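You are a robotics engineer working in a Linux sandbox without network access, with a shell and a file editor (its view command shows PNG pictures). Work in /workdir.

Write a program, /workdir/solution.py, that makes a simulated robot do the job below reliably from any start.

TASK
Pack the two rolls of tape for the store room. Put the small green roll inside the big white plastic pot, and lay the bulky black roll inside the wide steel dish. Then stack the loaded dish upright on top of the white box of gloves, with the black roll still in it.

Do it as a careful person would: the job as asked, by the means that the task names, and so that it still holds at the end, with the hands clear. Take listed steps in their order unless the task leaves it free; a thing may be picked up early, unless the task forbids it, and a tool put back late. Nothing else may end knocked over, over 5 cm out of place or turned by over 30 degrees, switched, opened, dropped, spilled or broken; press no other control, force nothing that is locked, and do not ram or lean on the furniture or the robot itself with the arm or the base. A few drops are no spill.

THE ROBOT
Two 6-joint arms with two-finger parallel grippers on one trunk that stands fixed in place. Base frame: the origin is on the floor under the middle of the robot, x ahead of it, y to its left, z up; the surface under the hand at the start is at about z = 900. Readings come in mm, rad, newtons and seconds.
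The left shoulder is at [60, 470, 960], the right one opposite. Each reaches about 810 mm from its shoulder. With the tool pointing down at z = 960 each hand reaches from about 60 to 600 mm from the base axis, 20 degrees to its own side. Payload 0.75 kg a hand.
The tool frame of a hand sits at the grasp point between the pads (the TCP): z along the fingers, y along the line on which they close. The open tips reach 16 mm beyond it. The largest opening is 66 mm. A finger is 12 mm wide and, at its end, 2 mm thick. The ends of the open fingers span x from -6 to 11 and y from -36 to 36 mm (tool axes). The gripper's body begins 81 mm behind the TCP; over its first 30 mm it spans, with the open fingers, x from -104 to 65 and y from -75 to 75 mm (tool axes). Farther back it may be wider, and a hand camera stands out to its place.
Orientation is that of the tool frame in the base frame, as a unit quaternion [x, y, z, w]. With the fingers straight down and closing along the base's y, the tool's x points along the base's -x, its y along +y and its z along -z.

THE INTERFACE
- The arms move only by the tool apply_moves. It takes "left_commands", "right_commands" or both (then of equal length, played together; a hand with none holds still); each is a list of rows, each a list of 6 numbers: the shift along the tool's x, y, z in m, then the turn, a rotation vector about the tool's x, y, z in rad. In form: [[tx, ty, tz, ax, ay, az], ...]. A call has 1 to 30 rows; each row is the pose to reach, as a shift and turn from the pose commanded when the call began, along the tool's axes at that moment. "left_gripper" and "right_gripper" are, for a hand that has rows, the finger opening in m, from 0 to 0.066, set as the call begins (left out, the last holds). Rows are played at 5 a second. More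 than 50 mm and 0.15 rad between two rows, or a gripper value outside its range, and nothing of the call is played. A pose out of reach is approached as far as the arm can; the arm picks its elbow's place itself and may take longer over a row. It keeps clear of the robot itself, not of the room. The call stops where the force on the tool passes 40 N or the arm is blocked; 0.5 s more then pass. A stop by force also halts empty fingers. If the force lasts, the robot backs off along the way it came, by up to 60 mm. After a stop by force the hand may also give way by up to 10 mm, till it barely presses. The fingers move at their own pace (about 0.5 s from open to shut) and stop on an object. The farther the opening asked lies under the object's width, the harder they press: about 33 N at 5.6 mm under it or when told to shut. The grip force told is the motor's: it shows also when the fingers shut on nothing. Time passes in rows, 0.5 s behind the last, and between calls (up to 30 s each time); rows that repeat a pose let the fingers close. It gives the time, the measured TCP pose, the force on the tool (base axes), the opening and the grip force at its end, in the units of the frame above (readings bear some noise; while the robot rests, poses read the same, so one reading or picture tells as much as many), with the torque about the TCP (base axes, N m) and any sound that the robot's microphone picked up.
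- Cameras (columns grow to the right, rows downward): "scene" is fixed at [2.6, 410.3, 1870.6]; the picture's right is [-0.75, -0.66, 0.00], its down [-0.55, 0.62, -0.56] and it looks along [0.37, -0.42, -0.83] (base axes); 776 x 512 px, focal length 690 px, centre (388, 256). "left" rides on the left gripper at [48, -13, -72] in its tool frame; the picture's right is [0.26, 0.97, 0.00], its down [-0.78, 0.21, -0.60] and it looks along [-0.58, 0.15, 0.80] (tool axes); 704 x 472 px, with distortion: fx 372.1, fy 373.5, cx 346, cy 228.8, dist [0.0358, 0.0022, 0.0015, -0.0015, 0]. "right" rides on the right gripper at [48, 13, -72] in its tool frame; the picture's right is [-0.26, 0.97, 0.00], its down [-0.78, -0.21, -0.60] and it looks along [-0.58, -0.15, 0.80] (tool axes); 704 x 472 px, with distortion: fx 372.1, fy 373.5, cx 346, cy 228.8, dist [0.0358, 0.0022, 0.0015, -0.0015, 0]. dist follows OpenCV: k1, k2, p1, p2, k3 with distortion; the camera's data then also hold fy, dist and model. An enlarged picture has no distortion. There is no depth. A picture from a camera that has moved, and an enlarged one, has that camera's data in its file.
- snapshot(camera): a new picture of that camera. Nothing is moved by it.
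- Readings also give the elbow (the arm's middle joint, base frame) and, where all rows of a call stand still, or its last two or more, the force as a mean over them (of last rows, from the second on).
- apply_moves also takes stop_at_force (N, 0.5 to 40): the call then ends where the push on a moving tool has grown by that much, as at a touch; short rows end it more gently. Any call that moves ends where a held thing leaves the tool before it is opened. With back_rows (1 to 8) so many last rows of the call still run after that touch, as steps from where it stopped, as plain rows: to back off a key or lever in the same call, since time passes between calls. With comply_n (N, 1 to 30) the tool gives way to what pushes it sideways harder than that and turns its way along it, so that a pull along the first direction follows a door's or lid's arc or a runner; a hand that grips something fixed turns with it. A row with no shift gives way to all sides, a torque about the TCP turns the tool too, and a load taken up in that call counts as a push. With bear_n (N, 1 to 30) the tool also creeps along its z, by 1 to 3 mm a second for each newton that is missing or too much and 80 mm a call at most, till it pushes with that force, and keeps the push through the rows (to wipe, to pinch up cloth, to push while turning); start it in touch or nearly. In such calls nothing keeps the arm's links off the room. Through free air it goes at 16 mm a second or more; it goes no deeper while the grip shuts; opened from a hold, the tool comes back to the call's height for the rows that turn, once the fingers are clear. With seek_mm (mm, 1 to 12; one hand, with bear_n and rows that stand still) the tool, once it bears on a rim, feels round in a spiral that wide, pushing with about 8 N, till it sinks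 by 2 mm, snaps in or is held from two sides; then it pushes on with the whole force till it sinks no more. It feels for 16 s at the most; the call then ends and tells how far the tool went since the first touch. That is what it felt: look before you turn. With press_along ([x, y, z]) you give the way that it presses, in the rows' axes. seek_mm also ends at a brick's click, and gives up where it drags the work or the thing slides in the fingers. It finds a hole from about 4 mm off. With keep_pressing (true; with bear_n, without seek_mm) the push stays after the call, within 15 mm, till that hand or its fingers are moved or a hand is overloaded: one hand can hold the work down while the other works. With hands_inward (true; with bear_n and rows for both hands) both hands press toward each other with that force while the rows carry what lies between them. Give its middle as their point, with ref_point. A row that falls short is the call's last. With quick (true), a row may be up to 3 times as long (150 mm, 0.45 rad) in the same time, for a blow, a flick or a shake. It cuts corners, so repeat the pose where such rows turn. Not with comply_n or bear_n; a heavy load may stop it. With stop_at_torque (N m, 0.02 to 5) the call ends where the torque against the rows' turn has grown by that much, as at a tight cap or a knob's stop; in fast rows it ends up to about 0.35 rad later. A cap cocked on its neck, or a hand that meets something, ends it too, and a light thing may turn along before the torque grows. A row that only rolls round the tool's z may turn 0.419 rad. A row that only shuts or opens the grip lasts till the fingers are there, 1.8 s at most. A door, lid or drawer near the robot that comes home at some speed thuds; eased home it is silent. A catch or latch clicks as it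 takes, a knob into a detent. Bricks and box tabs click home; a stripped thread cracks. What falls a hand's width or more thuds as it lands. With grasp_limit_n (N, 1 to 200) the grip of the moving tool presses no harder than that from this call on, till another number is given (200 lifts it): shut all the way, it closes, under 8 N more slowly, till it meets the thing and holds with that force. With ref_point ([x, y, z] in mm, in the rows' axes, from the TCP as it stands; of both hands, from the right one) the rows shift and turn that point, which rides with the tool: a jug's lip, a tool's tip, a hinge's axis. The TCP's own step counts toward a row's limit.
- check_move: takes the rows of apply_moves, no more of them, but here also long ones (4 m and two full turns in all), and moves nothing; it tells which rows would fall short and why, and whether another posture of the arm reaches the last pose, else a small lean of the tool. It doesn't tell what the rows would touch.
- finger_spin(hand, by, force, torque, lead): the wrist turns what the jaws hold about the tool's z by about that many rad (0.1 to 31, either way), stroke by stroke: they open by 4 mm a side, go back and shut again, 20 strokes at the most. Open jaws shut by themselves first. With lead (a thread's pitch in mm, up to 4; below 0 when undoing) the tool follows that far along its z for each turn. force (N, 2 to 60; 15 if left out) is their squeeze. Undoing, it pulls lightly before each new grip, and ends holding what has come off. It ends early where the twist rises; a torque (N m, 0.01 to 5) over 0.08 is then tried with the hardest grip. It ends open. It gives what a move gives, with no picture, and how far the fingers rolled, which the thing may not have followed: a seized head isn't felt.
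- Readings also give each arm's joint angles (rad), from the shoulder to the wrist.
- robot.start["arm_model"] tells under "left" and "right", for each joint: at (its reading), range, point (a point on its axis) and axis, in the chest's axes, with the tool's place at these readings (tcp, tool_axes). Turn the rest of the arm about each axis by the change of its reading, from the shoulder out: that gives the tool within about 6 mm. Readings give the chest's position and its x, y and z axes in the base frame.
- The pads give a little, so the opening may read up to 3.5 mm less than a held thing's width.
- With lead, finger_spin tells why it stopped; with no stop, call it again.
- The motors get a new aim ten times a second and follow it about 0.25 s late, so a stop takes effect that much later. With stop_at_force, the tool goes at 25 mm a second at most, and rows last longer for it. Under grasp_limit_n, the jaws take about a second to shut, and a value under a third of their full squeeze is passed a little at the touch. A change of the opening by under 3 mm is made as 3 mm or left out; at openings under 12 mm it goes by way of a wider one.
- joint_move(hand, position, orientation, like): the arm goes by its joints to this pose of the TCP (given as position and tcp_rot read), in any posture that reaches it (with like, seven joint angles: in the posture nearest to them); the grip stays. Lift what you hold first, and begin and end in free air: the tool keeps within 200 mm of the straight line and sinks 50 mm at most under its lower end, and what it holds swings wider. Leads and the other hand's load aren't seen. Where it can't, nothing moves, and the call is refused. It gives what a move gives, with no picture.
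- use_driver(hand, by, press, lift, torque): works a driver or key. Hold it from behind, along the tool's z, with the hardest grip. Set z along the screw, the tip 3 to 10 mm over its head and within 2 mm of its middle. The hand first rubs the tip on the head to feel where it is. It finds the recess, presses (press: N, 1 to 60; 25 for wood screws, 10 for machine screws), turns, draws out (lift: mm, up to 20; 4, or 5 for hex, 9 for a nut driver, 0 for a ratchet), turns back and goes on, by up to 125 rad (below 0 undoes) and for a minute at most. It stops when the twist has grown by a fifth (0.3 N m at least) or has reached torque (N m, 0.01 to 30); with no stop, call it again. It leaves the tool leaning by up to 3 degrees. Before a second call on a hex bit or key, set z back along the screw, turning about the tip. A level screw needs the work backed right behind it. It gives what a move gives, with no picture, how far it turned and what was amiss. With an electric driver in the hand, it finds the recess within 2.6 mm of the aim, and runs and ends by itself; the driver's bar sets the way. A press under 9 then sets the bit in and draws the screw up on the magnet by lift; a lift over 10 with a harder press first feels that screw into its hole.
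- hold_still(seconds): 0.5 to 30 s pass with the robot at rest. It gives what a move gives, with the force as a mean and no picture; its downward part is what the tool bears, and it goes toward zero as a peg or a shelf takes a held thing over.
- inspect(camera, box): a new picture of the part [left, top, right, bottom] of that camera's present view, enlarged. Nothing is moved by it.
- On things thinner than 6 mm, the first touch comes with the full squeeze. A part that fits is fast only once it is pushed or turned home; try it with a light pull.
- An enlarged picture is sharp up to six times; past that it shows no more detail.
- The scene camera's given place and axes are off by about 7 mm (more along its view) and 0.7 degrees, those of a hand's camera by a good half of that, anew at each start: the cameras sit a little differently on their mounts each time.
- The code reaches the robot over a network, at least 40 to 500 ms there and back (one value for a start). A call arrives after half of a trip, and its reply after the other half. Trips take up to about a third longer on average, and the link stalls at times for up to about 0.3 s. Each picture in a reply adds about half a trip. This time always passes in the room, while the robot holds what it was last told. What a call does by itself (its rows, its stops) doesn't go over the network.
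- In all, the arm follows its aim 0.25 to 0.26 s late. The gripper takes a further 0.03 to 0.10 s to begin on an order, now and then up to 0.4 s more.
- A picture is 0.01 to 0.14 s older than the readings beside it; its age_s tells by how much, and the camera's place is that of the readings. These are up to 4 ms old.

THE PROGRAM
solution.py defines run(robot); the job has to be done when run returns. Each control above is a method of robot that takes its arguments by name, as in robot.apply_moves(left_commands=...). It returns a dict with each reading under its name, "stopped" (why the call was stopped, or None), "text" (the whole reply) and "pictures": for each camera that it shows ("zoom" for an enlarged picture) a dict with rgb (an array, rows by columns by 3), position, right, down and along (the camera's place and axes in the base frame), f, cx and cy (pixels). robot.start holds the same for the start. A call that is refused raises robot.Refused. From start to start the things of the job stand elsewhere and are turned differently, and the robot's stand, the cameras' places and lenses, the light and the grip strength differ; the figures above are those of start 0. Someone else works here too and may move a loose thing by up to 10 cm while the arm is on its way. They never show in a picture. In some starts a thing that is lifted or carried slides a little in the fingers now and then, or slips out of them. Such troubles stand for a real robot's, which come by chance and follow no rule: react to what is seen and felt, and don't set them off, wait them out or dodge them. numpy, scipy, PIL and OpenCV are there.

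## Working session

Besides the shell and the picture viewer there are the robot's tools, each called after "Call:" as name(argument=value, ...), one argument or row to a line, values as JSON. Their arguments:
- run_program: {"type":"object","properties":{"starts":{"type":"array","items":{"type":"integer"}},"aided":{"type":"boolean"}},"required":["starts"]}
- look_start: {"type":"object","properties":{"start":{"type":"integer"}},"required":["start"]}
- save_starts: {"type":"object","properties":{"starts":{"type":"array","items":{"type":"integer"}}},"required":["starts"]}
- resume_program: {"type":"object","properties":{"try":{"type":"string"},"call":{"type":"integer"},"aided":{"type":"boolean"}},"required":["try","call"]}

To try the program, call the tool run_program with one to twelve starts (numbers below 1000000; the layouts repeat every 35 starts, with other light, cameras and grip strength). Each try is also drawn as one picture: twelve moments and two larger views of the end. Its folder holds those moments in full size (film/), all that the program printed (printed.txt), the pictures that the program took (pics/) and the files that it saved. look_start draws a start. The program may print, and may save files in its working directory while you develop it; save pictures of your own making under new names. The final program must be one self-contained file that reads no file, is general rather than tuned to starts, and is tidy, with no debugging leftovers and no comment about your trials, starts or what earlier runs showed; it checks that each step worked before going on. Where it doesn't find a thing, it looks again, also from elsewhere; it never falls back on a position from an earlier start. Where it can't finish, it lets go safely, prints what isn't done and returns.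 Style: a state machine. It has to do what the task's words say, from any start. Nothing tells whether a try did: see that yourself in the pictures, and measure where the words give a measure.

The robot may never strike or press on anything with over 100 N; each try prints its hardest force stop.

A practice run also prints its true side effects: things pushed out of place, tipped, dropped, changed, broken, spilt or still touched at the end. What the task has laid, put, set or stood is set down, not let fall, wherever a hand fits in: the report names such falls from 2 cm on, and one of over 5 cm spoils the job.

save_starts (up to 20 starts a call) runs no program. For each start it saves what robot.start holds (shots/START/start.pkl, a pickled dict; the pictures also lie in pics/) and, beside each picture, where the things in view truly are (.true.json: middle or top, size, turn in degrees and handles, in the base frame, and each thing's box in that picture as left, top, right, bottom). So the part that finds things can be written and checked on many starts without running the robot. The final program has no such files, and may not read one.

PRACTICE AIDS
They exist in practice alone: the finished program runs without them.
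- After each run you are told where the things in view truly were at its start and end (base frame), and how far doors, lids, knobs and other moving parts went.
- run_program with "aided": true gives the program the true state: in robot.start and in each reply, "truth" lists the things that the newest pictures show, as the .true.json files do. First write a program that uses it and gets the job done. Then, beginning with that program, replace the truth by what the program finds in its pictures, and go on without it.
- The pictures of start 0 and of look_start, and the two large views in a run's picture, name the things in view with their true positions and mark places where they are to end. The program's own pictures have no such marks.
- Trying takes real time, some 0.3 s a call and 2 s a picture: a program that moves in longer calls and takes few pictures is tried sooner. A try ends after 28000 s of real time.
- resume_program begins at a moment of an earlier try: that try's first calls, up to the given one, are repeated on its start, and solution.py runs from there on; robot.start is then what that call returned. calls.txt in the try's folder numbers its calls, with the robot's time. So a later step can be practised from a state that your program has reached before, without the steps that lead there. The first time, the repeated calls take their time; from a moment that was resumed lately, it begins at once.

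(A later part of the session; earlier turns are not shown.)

View /workdir/runs/073_start8778/film.png

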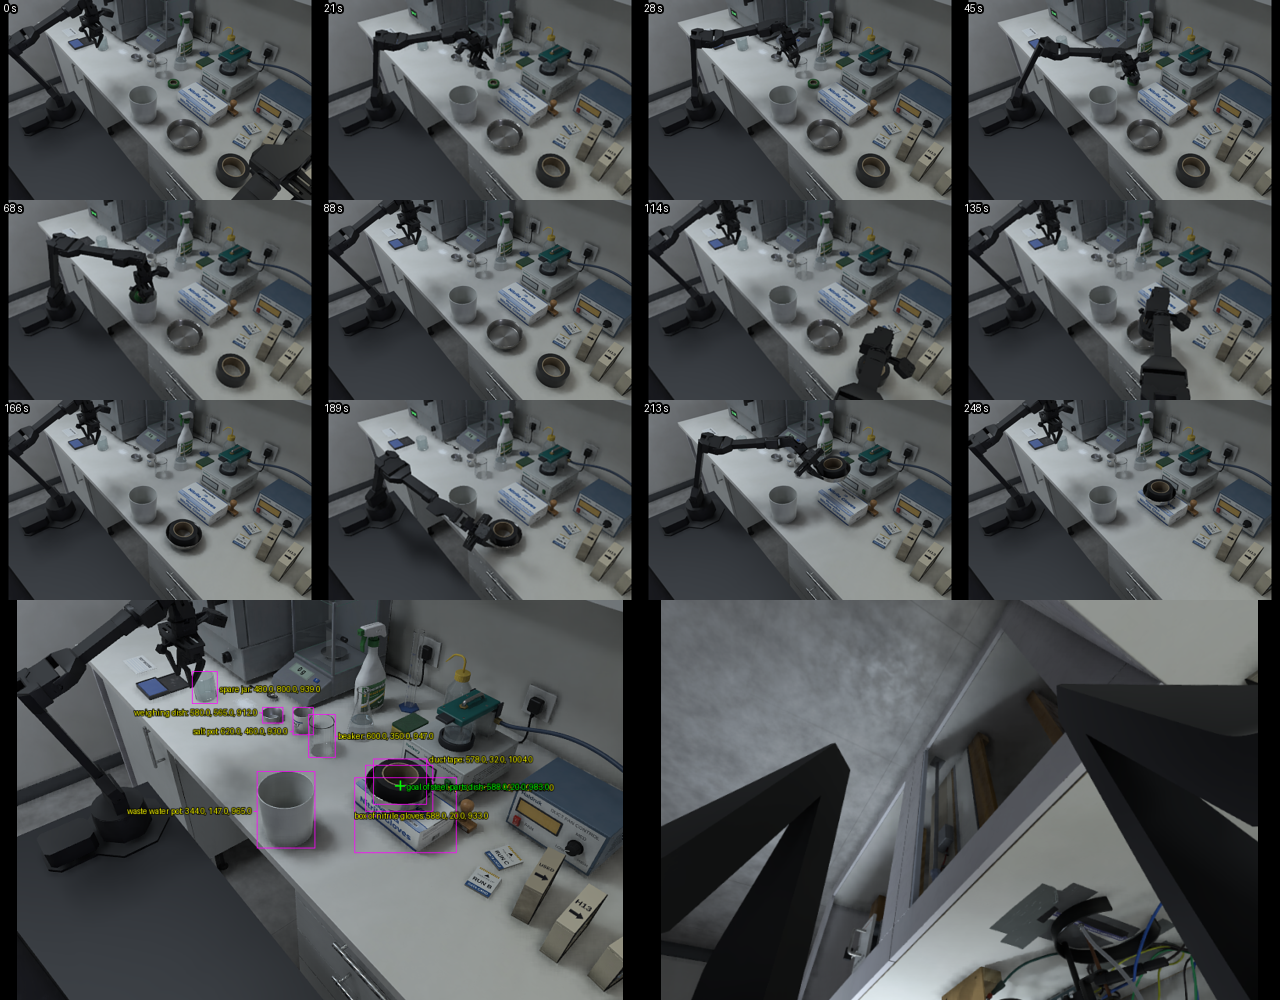

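View /workdir/view/greens.png

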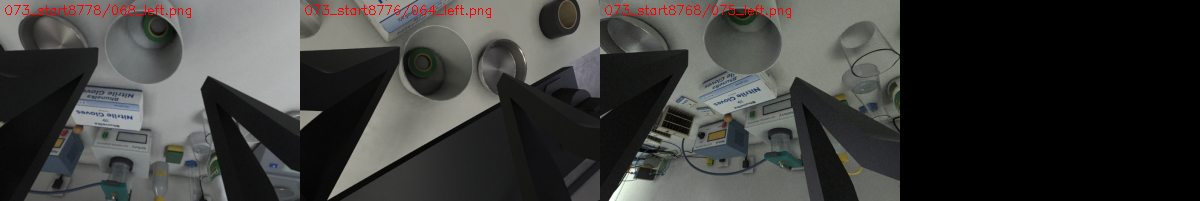

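View /workdir/runs/073_start8768/film.png

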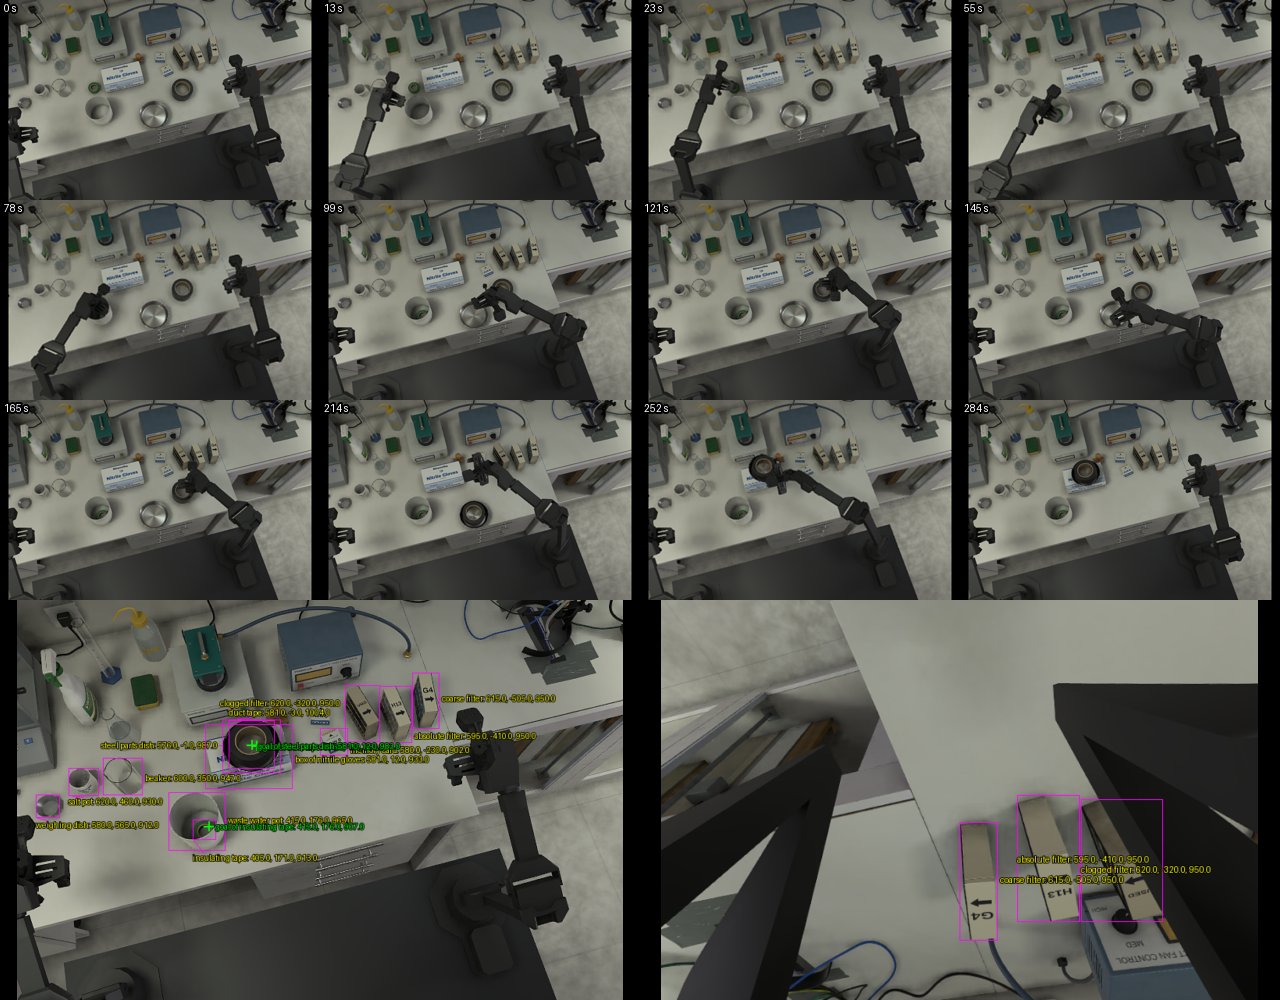

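```bash
cd /workdir && cat dev/greens.py; cut -c1-200 runs/073_start8768/calls.txt | sed -n 75,125p
```

```text
"""Montage of the first hand picture after the green roll was last seen in the hand, for each run folder given."""
import sys,glob,cv2,numpy as np
tiles=[]
for d in sys.argv[1:]:
    fs=sorted(glob.glob(d+'/pics/*_left.png')+glob.glob(d+'/pics/*_right.png')); best=None
    for i,f in enumerate(fs[:-1]):
        im=cv2.imread(f).astype(np.float32); b,g,r=cv2.split(cv2.GaussianBlur(im,(0,0),1))
        if ((g>1.2*r)&(g>1.25*b)&(g>12))[20:330,200:600].sum()>11000: best=fs[i+1]
    t=cv2.resize(cv2.imread(best),(300,201),interpolation=cv2.INTER_AREA) if best else np.zeros((201,300,3),np.uint8)
    cv2.putText(t,(best or d).replace('runs/','').replace('/pics',''),(4,14),0,0.42,(0,0,255),1); tiles.append(t)
while len(tiles)%4: tiles.append(np.zeros_like(tiles[0]))
cv2.imwrite('view/greens.png',np.vstack([np.hstack(tiles[i:i+4]) for i in range(0,len(tiles),4)]))
75 109.2 s apply_moves
76 109.4 s snapshot
77 111.0 s apply_moves
78 112.3 s apply_moves
79 114.1 s apply_moves
80 115.3 s apply_moves
81 117.4 s apply_moves
82 119.8 s apply_moves
83 120.0 s snapshot
84 120.6 s snapshot
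85 121.0 s snapshot
86 123.3 s apply_moves
87 125.5 s hold_still
88 127.6 s apply_moves
89 129.6 s apply_moves
90 130.9 s apply_moves
91 136.5 s apply_moves
92 137.4 s apply_moves
93 137.5 s snapshot
94 138.3 s inspect
95 144.1 s apply_moves
96 144.3 s snapshot
97 144.6 s snapshot
98 147.3 s apply_moves
99 147.4 s snapshot
100 147.8 s snapshot
101 150.1 s apply_moves
102 152.4 s apply_moves
103 152.6 s snapshot
104 154.2 s apply_moves
105 154.4 s snapshot
106 156.0 s apply_moves
107 157.3 s apply_moves
108 159.0 s apply_moves
109 160.2 s apply_moves
110 162.3 s apply_moves
111 164.6 s apply_moves
112 164.8 s snapshot
113 165.3 s snapshot
114 165.8 s snapshot
115 167.6 s apply_moves
116 169.3 s apply_moves
117 170.9 s apply_moves
118 172.6 s apply_moves
119 174.3 s apply_moves
120 174.5 s snapshot
121 175.1 s snapshot
122 176.5 s apply_moves
123 177.7 s apply_moves
124 179.4 s apply_moves
125 180.9 s apply_moves
```

```bash
cd /workdir && cmp solution.py runs/073_start8778/solution.py && echo same-as-tried; grep -n -i -E "open\(|pickle|json|imwrite|imread|\.save|truth|aided|start [0-9]|trial|earlier run|debug|TODO|FAKE|sleep" solution.py; echo ---; grep -n "^import\|^from" solution.py; echo ---; grep -n "print(" solution.py; echo ---; sed -n 1,60p solution.py
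```

```text
same-as-tried
497:            trial = place_of(x)
498:            return ((view.project(trial.rotation.apply(points) + trial.foot) - targets) * normals).sum(axis=1)
824:            trial = Pose(pose.position, self.leaned(pose.rotation, pose.position, lean))
825:            slack = self.slack(trial, most_roll=np.inf)
827:                best, most = trial, slack
---
6:from contextlib import suppress
7:from copy import copy
8:from dataclasses import dataclass, replace
9:from enum import Enum, auto
10:from functools import cached_property
11:from itertools import product
13:import cv2
14:import numpy as np
15:from scipy.optimize import least_squares
16:from scipy.spatial.transform import Rotation as Rot
---
1626:                print(f"While {self.errand.words}: {trouble}.")
1634:        print("Not done: " + "; ".join(missing) + "." if missing else "All done.")
---
"""Pack two rolls of tape: green into the pot, black into the dish, the dish onto the glove box.

Units are mm and degrees in the base frame.  Things are found by fitting their known shapes to
edges in the pictures: coarsely with the scene camera, finely with the camera of the working hand.
"""
from contextlib import suppress
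from copy import copy
from dataclasses import dataclass, replace
from enum import Enum, auto
from functools import cached_property
from itertools import product

import cv2
import numpy as np
from scipy.optimize import least_squares
from scipy.spatial.transform import Rotation as Rot

UP = np.array([0.0, 0.0, 1.0])
BENCH_Z = 900.0
OPEN = 66.0


def pairwise(items):
    return zip(items, items[1:])


def unit(v):
    return v / np.linalg.norm(v, axis=-1, keepdims=True)


def heading(degrees):
    a = np.radians(degrees)
    return np.stack([np.cos(a), np.sin(a), np.zeros_like(a)], axis=-1)


def bearing(v):
    return float(np.degrees(np.arctan2(v[1], v[0])))


def apart(a, b):
    """Horizontal distance."""
    return np.linalg.norm(np.asarray(a)[..., :2] - np.asarray(b)[..., :2], axis=-1)


def angle_between(a, b):
    return float(np.degrees(np.arccos(np.clip(unit(a) @ unit(b), -1, 1))))


def turn_onto(a, b):
    """The shortest rotation that takes direction a to direction b."""
    axis = np.cross(unit(a), unit(b))
    return Rot.from_rotvec(axis / (np.linalg.norm(axis) + 1e-12) * np.radians(angle_between(a, b)))


def yaw(degrees):
    return Rot.from_euler("z", degrees, degrees=True)


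class Trouble(Exception):
    """A step has not worked; the text tells what was seen or felt."""
```

```bash
cd /workdir && grep -n "#" solution.py | cut -c1-150 | head -120; echo; awk '/^class Job/,0' solution.py | head -330
```

```text
62:# ---------------------------------------------------------------------------------- pictures
180:# ------------------------------------------------------------------------------------ shapes
409:# ----------------------------------------------------------------------------------- fitting
559:# ---------------------------------------------------------------------- the hand in its camera
648:# -------------------------------------------------------------------------------------- arms
929:# ------------------------------------------------------------------------------------- bench
1164:# ----------------------------------------------------------------------------------- errands
1422:# ---------------------------------------------------------------------------------- planning
1584:# ----------------------------------------------------------------------------- state machine
1640:    # The states.
1842:    # Moving.
1874:    # Checking.
1892:    # Looking.

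class Job:
    """Works through the errands in their order.  Each state's method returns the next state."""

    def __init__(self, robot):
        self.link = Link(robot)
        self.arms = [Arm(self.link, name) for name in ("left", "right")]
        self.bench = Bench(self.link, self.arms)
        self.errands = [GreenIntoPot(), BlackIntoDish(), DishOntoBox()]
        self.pot_aside, self.pot_back = PotAside(), PotBack()
        self.done = set()
        self.setbacks = {errand: 0 for errand in (*self.errands, self.pot_aside, self.pot_back)}
        self.errand, self.arm = self.errands[0], self.arms[0]
        self.stance = self.load = self.origin = self.doubted = None

    def run(self):
        state = State.SURVEY
        while state is not State.END:
            try:
                state = getattr(self, state.name.lower())()
            except Trouble as trouble:
                print(f"While {self.errand.words}: {trouble}.")
                self.setbacks[self.errand] += 1
                if self.setbacks[self.errand] < TRIES_FOR_AN_ERRAND + 4:
                    state = State.RECOVER
                else:
                    state = State.END if state in (State.ABANDON, State.FINISH) else State.ABANDON
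        missing = [errand.words for errand in self.errands if errand not in self.done]
        missing += [] if self.pot_back.seems_done(self.bench) else [self.pot_back.words]
        print("Not done: " + "; ".join(missing) + "." if missing else "All done.")

    @property
    def planner(self):
        return Planner(self.bench, self.arm)

    # The states.

    def survey(self):
        """Clear the scene camera's view, see where everything is, and take up the first errand left."""
        green, black, dish = self.errands
        if not self.bench.first_seen:
            self.bench.refresh(self.loose_things())
        self.park()
        self.bench.refresh(self.loose_things())
        self.bench.map_clutter()
        if not self.bench.dish_loaded:
            self.done -= {black, dish}
            self.bench.packed = False
        left = [e for e in self.errands if e not in self.done and self.setbacks[e] < TRIES_FOR_AN_ERRAND]
        if green not in left and self.should_set_pot_back():
            self.setbacks[self.pot_back] += 1
            left.insert(0, self.pot_back)
        if not left or (left[0] is dish and black not in self.done):
            return State.END
        self.errand = left[0]
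        if not {self.errand.thing, self.errand.target} <= set(self.bench.places):
            return State.SEARCH
        self.arm = min(self.arms, key=lambda arm: Planner(self.bench, arm).picking(self.errand)[0])
        return State.CHECK if self.errand.seems_done(self.bench) else State.PREVIEW

    def search(self):
        """Look with the hands for what the scene camera has not found."""
        errand, places = self.errand, self.bench.places
        self.setbacks[errand] += 1
        arms = sorted(self.arms, key=lambda arm: apart(arm.shoulder, places[errand.target].foot)
                      if errand.target in places else 0)
        self.arm = arms[0]
        if errand.target is POT and POT in places and self.see_green_in_pot():
            self.done.add(errand)
            return State.SURVEY
        for self.arm in arms:
            for x, y in LOOKOUTS:
                self.arm.travel(self.arm.within_reach(Pose(np.array([x, y * self.arm.side, CRUISE_Z + 110]), DOWN)))
                self.discover([shape for shape in (errand.thing, errand.target) if shape not in places])
                if {errand.thing, errand.target} <= set(places):
                    return State.SURVEY
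            self.park()
        self.setbacks[errand] += 1
        raise Trouble("a thing is nowhere to be seen")

    def preview(self):
        """Measure a landmark with the empty hand, and bring the scene camera into line with that hand."""
        errand = self.errand
        _, picking, leaving = self.planner.picking(errand)
        for shape, stance in {errand.thing: picking, errand.target: leaving}.items():
            if shape is errand.landmark or (shape is errand.target and not self.scene_vouches_for(shape)):
                self.bench.pair(shape, self.look_at(shape, errand.grip.rotation(stance)))
        return State.CHECK if errand.seems_done(self.bench) else State.PICK

    def pick(self):
        """Look from afar and from close by, pinch the thing's wall, and lift it a little."""
        arm, errand, grip = self.arm, self.errand, self.errand.grip
        _, self.stance, _ = self.planner.picking(errand)
        place = self.look_at(errand.thing, grip.rotation(self.stance))
        self.bench.refresh([shape for shape in self.loose_things() if shape not in errand.carried])
        self.require(errand.target)
        cost, self.stance, _ = self.planner.picking(errand)
        if cost > CRAMPED and self.can_make_room():
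            self.errand = self.pot_aside
            return State.PICK
        if cost > IMPOSSIBLE:
            raise Trouble(f"the {errand.thing.name} is out of reach")
        self.bench.failed_grasps.append(grip.pose(place, self.stance))
        arm.travel(grip.pose(place, self.stance, grip.depth + 30))
        place = self.measure(errand.thing, 14)
        if place is None:
            raise Trouble(f"the {errand.thing.name} is no longer under the hand")

        entry = grip.pose(place, self.stance, grip.depth + 14)
        arm.move(entry, step=6.0, gap=grip.entry_gap)
        arm.settle(entry)
        place = place.moved(self.last_look(errand.carried[-1]))
        *way_in, pinch = (grip.pose(place, self.stance, off) for off in (grip.depth + 3, grip.depth - 6, 7, 0))
        if not arm.feel_way([*way_in, pinch], grip.back(self.stance)):
            arm.settle(pinch)
        elif arm.pose.position[2] > pinch.position[2] + 8:
            raise Trouble(f"a finger has met the top of the {errand.thing.name}")
        arm.set_gap(0.0)
        if not grip.holds(arm.gap):
            raise Trouble(f"the fingers have not closed on the wall of the {errand.thing.name}")

        self.origin, self.bench.failed_grasps = place, []
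        self.stance = replace(self.stance, held=pinch.place_in_tool(place))
        errand.picked_at(self.bench, place)
        self.load = np.vstack([pinch.to_tool(self.bench.places[s].to_base(s.hull)) for s in errand.carried])
        self.bench.forget(*errand.carried)
        for _ in range(3):
            if arm.pose.position[2] < pinch.position[2] + 0.45 * errand.lift:
                arm.move(pinch.moved(errand.lift * UP), step=6.0)
        self.require_hold()
        return State.PUT_BACK if errand.thing is POT else State.CARRY

    def carry(self):
        """Bring the load to the target, so far aside that the hand's camera can see past it."""
        errand = self.errand
        self.see_hold()
        self.watch_with_load(self.loose_things())
        cost, self.stance = self.planner.placing(errand, self.stance, self.load)
        if cost > IMPOSSIBLE:
            raise Trouble(f"the {errand.target.name} is out of reach")
        self.step_aside(0.33)
        return State.AIM

    def aim(self):
        """Make sure that the target has stayed in its place, and line the load up with it.

        If neither camera sees it, the load is put back for a clear look, but only once for the same place.
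        """
        errand, places = self.errand, self.bench.places
        before = places[errand.target]
        self.see_hold()
        seen = self.see_target()
        if not seen:
            self.step_aside(0.6)
            seen = self.see_target()
        if not seen and not (self.doubted and apart(self.doubted.foot, before.foot) < 20):
            self.doubted = before
            raise Trouble(f"the {errand.target.name} is not seen under the hand")
        if apart(before.foot, places[errand.target].foot) > 20:
            self.setbacks[errand] += 1
            return State.CARRY if self.setbacks[errand] < TRIES_FOR_AN_ERRAND else State.RECOVER
        hover = self.hover()
        self.convey(hover)
        self.arm.settle(hover)
        return State.SET_DOWN

    def set_down(self):
        """Lower the load till it is borne, let go, and draw the fingers out."""
        arm, errand, target = self.arm, self.errand, self.bench.places[self.errand.target]
        over, final = self.hover(), errand.pose(arm, target, self.stance, 0)
        descent = [errand.pose(arm, target, self.stance, height) for height in errand.descent]
        touched = arm.feel_way(descent, UP, errand.weight)
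        self.require_hold()
        left = arm.pose.position[2] - final.position[2]
        if not (errand.arrived(touched, left) or (touched and self.see_roll_seated())):
            arm.move(over, step=8.0, lean=errand.may_lean)
            arm.settle(over)
            raise Trouble(f"the {errand.thing.name} has not come to rest at the height expected")
        self.let_go(errand.way_out(arm, target, self.stance))
        errand.delivered(self.bench)
        return State.CHECK

    def check(self):
        """See with the hand's camera that the thing lies where it belongs."""
        errand = self.errand
        if self.see_green_in_pot() if errand.target is POT else self.see_dish_in_order() or self.see_dish_in_order():
            self.done.add(errand)
            self.bench.packed = self.errands[1] in self.done
            return State.FINISH if self.done.issuperset(self.errands) else State.SURVEY
        if errand.seems_done(self.bench):
            self.setbacks[errand] += 1
            return State.PICK if self.setbacks[errand] < TRIES_FOR_AN_ERRAND else State.SURVEY
        raise Trouble(f"the {errand.thing.name} is not where it belongs")

    def recover(self):
        """After a trouble, set down what the hand still holds, or free the empty hand, and begin anew."""
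        arm, grip = self.arm, self.errand.grip
        self.link.call("hold_still", seconds=1.5)
        if self.load is not None and grip.holds(arm.gap):
            return State.PUT_BACK
        if self.load is not None and self.errand.thing is DISH:
            self.errand.left_at(self.bench, self.bench.below(arm.pose.to_base(self.stance.held.foot)))
        if self.load is not None and self.errand.thing is POT:
            self.done.discard(self.errands[0])
        self.load = None
        if self.stance and arm.pose.position[2] < CRUISE_Z - 20:
            arm.set_gap(max(arm.gap + 6, grip.release_gap))
            arm.move(arm.pose.moved(40 * grip.back(self.stance)), step=8.0, lean=True)
        return State.SURVEY

    def put_back(self):
        """Return the load to a free spot at or near the place where it was picked."""
        arm, errand, grip = self.arm, self.errand, self.errand.grip
        spot, self.stance = self.planner.free_spot(errand, self.origin, self.stance, self.load)
        self.convey(grip.pose(spot.moved(errand.lift * UP), self.stance))
        descent = [grip.pose(spot.moved(height * UP), self.stance) for height in np.arange(0.75 * errand.lift, -19, -4)]
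        arm.feel_way(descent, UP, errand.weight)
        self.let_go([arm.pose.moved(grip.back(self.stance) * (grip.depth + 30))])
        errand.left_at(self.bench, spot)
        return State.SURVEY

    def abandon(self):
        """Out of tries, lower what the hand holds till it is borne, and let go."""
        if self.load is not None:
            here = self.arm.pose
            drop = here.to_base(self.load)[:, 2].min() - BENCH_Z
            with suppress(Trouble):
                self.arm.feel_way([here.moved(-h * UP) for h in np.arange(5, drop + 15, 5)], UP, self.errand.weight)
            self.let_go([self.arm.pose.moved(50 * UP)])
        return State.FINISH

    def finish(self):
        """Take the hands clear, and make sure that the pot is still in its place."""
        self.park()
        self.bench.refresh([POT])
        return State.SURVEY if self.should_set_pot_back() else State.END

    # Moving.

    def park(self):
        for arm in self.arms:
            pose = Planner(self.bench, arm).parking()
            if np.linalg.norm(arm.pose.position - pose.position) > 30:
                arm.travel(pose)

    def convey(self, goal, level=None):
        """Carry the load low, and in short stages, since the soft joints would let it drift in a long one."""
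        arm, errand = self.arm, self.errand
        waypoints = self.planner.route(errand, goal, self.load, level or goal.position[2])
        stages = [pose for a, b in pairwise([arm.pose] + waypoints)
                  for pose in arm.line(a, b, errand.stage, 60.0, errand.may_lean)]
        for stage in stages:
            if stage is stages[-1] or np.linalg.norm(stage.position - arm.pose.position) > 0.22 * errand.stage:
                arm.move(stage, step=errand.speed, turn_step=5.0, lean=errand.may_lean)
        self.require_hold()

    def hover(self):
        return self.errand.pose(self.arm, self.bench.places[self.errand.target], self.stance, self.errand.hover)

    def step_aside(self, share):
        """Take the load to where the hand's camera sees a share of the target."""
        hover = self.hover()
        self.convey(self.planner.glance(self.errand, hover, self.load, self.view_past_load(), share), hover.position[2])

    def let_go(self, way_out):
        self.arm.set_gap(max(self.errand.grip.release_gap, self.arm.gap + 6))
        self.load = None
        self.arm.move(*way_out, step=8.0)

    # Checking.

    def require(self, *shapes):
        for shape in shapes:
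            if shape not in self.bench.places:
                raise Trouble(f"the {shape.name} is no longer where it was")

    def require_hold(self):
        if not self.errand.grip.holds(self.arm.gap):
            raise Trouble(f"the {self.errand.thing.name} has slipped from the fingers")

    def can_make_room(self):
        aside, thing = self.pot_aside, self.errand.thing
        return thing is not POT and self.setbacks[aside] < 3 and aside.may_free(self.bench, thing)

    def should_set_pot_back(self):
        return self.setbacks[self.pot_back] < 5 and not self.pot_back.seems_done(self.bench)

    # Looking.

    def loose_things(self):
        """What the scene camera can be expected to see."""
        hidden = list(self.errand.carried) if self.load is not None else []
        hidden += [GREEN] if self.errands[0] in self.done else []
        return [shape for shape in (BLACK, DISH, BOX, POT, GREEN) if shape not in hidden]

    def scene_vouches_for(self, shape):
        return self.bench.paired and shape in self.bench.refresh([shape])

    def look_at(self, shape, like):
        """Measure a thing from above; where that fails, from another side and over a wider span."""
        self.require(shape)
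        place = None
        for pose, span in zip(self.planner.viewpoints(shape, like), (50, 110, 110)):
            self.arm.travel(pose)
            place = self.measure(shape, span) or place
            if place and self.arm.camera.measured:
                break
        if place is None:
            self.bench.doubt(shape)
            raise Trouble(f"the {self.arm.name} hand does not see the {shape.name} where it was")
        if not len(self.bench.glass):
            self.bench.map_glass(self.arm.view())
        return place

    def measure(self, shape, span):
        """Fit a thing in a picture of the empty hand, and level the arm by it; gives None if it is not there.

        A loaded dish is found by way of its roll.
        """
        arm, places = self.arm, self.bench.places
        view = arm.view()
        first = BLACK if shape is DISH and self.bench.dish_loaded else shape
        fits = {first: self.spot(view, first, places[first], span)}
        if fits[first] is None:
            return None
        if first is not shape:
            fits[DISH] = self.dish_round(view, fits[BLACK], span)
            if fits[DISH] is None:
                return None
        clear = fits[first].quality > 0.65 and fits[first].seen > 0.4
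        if clear and fits[first].tilt < (4.5 if arm.levelled and first is not shape else 9.0):
```

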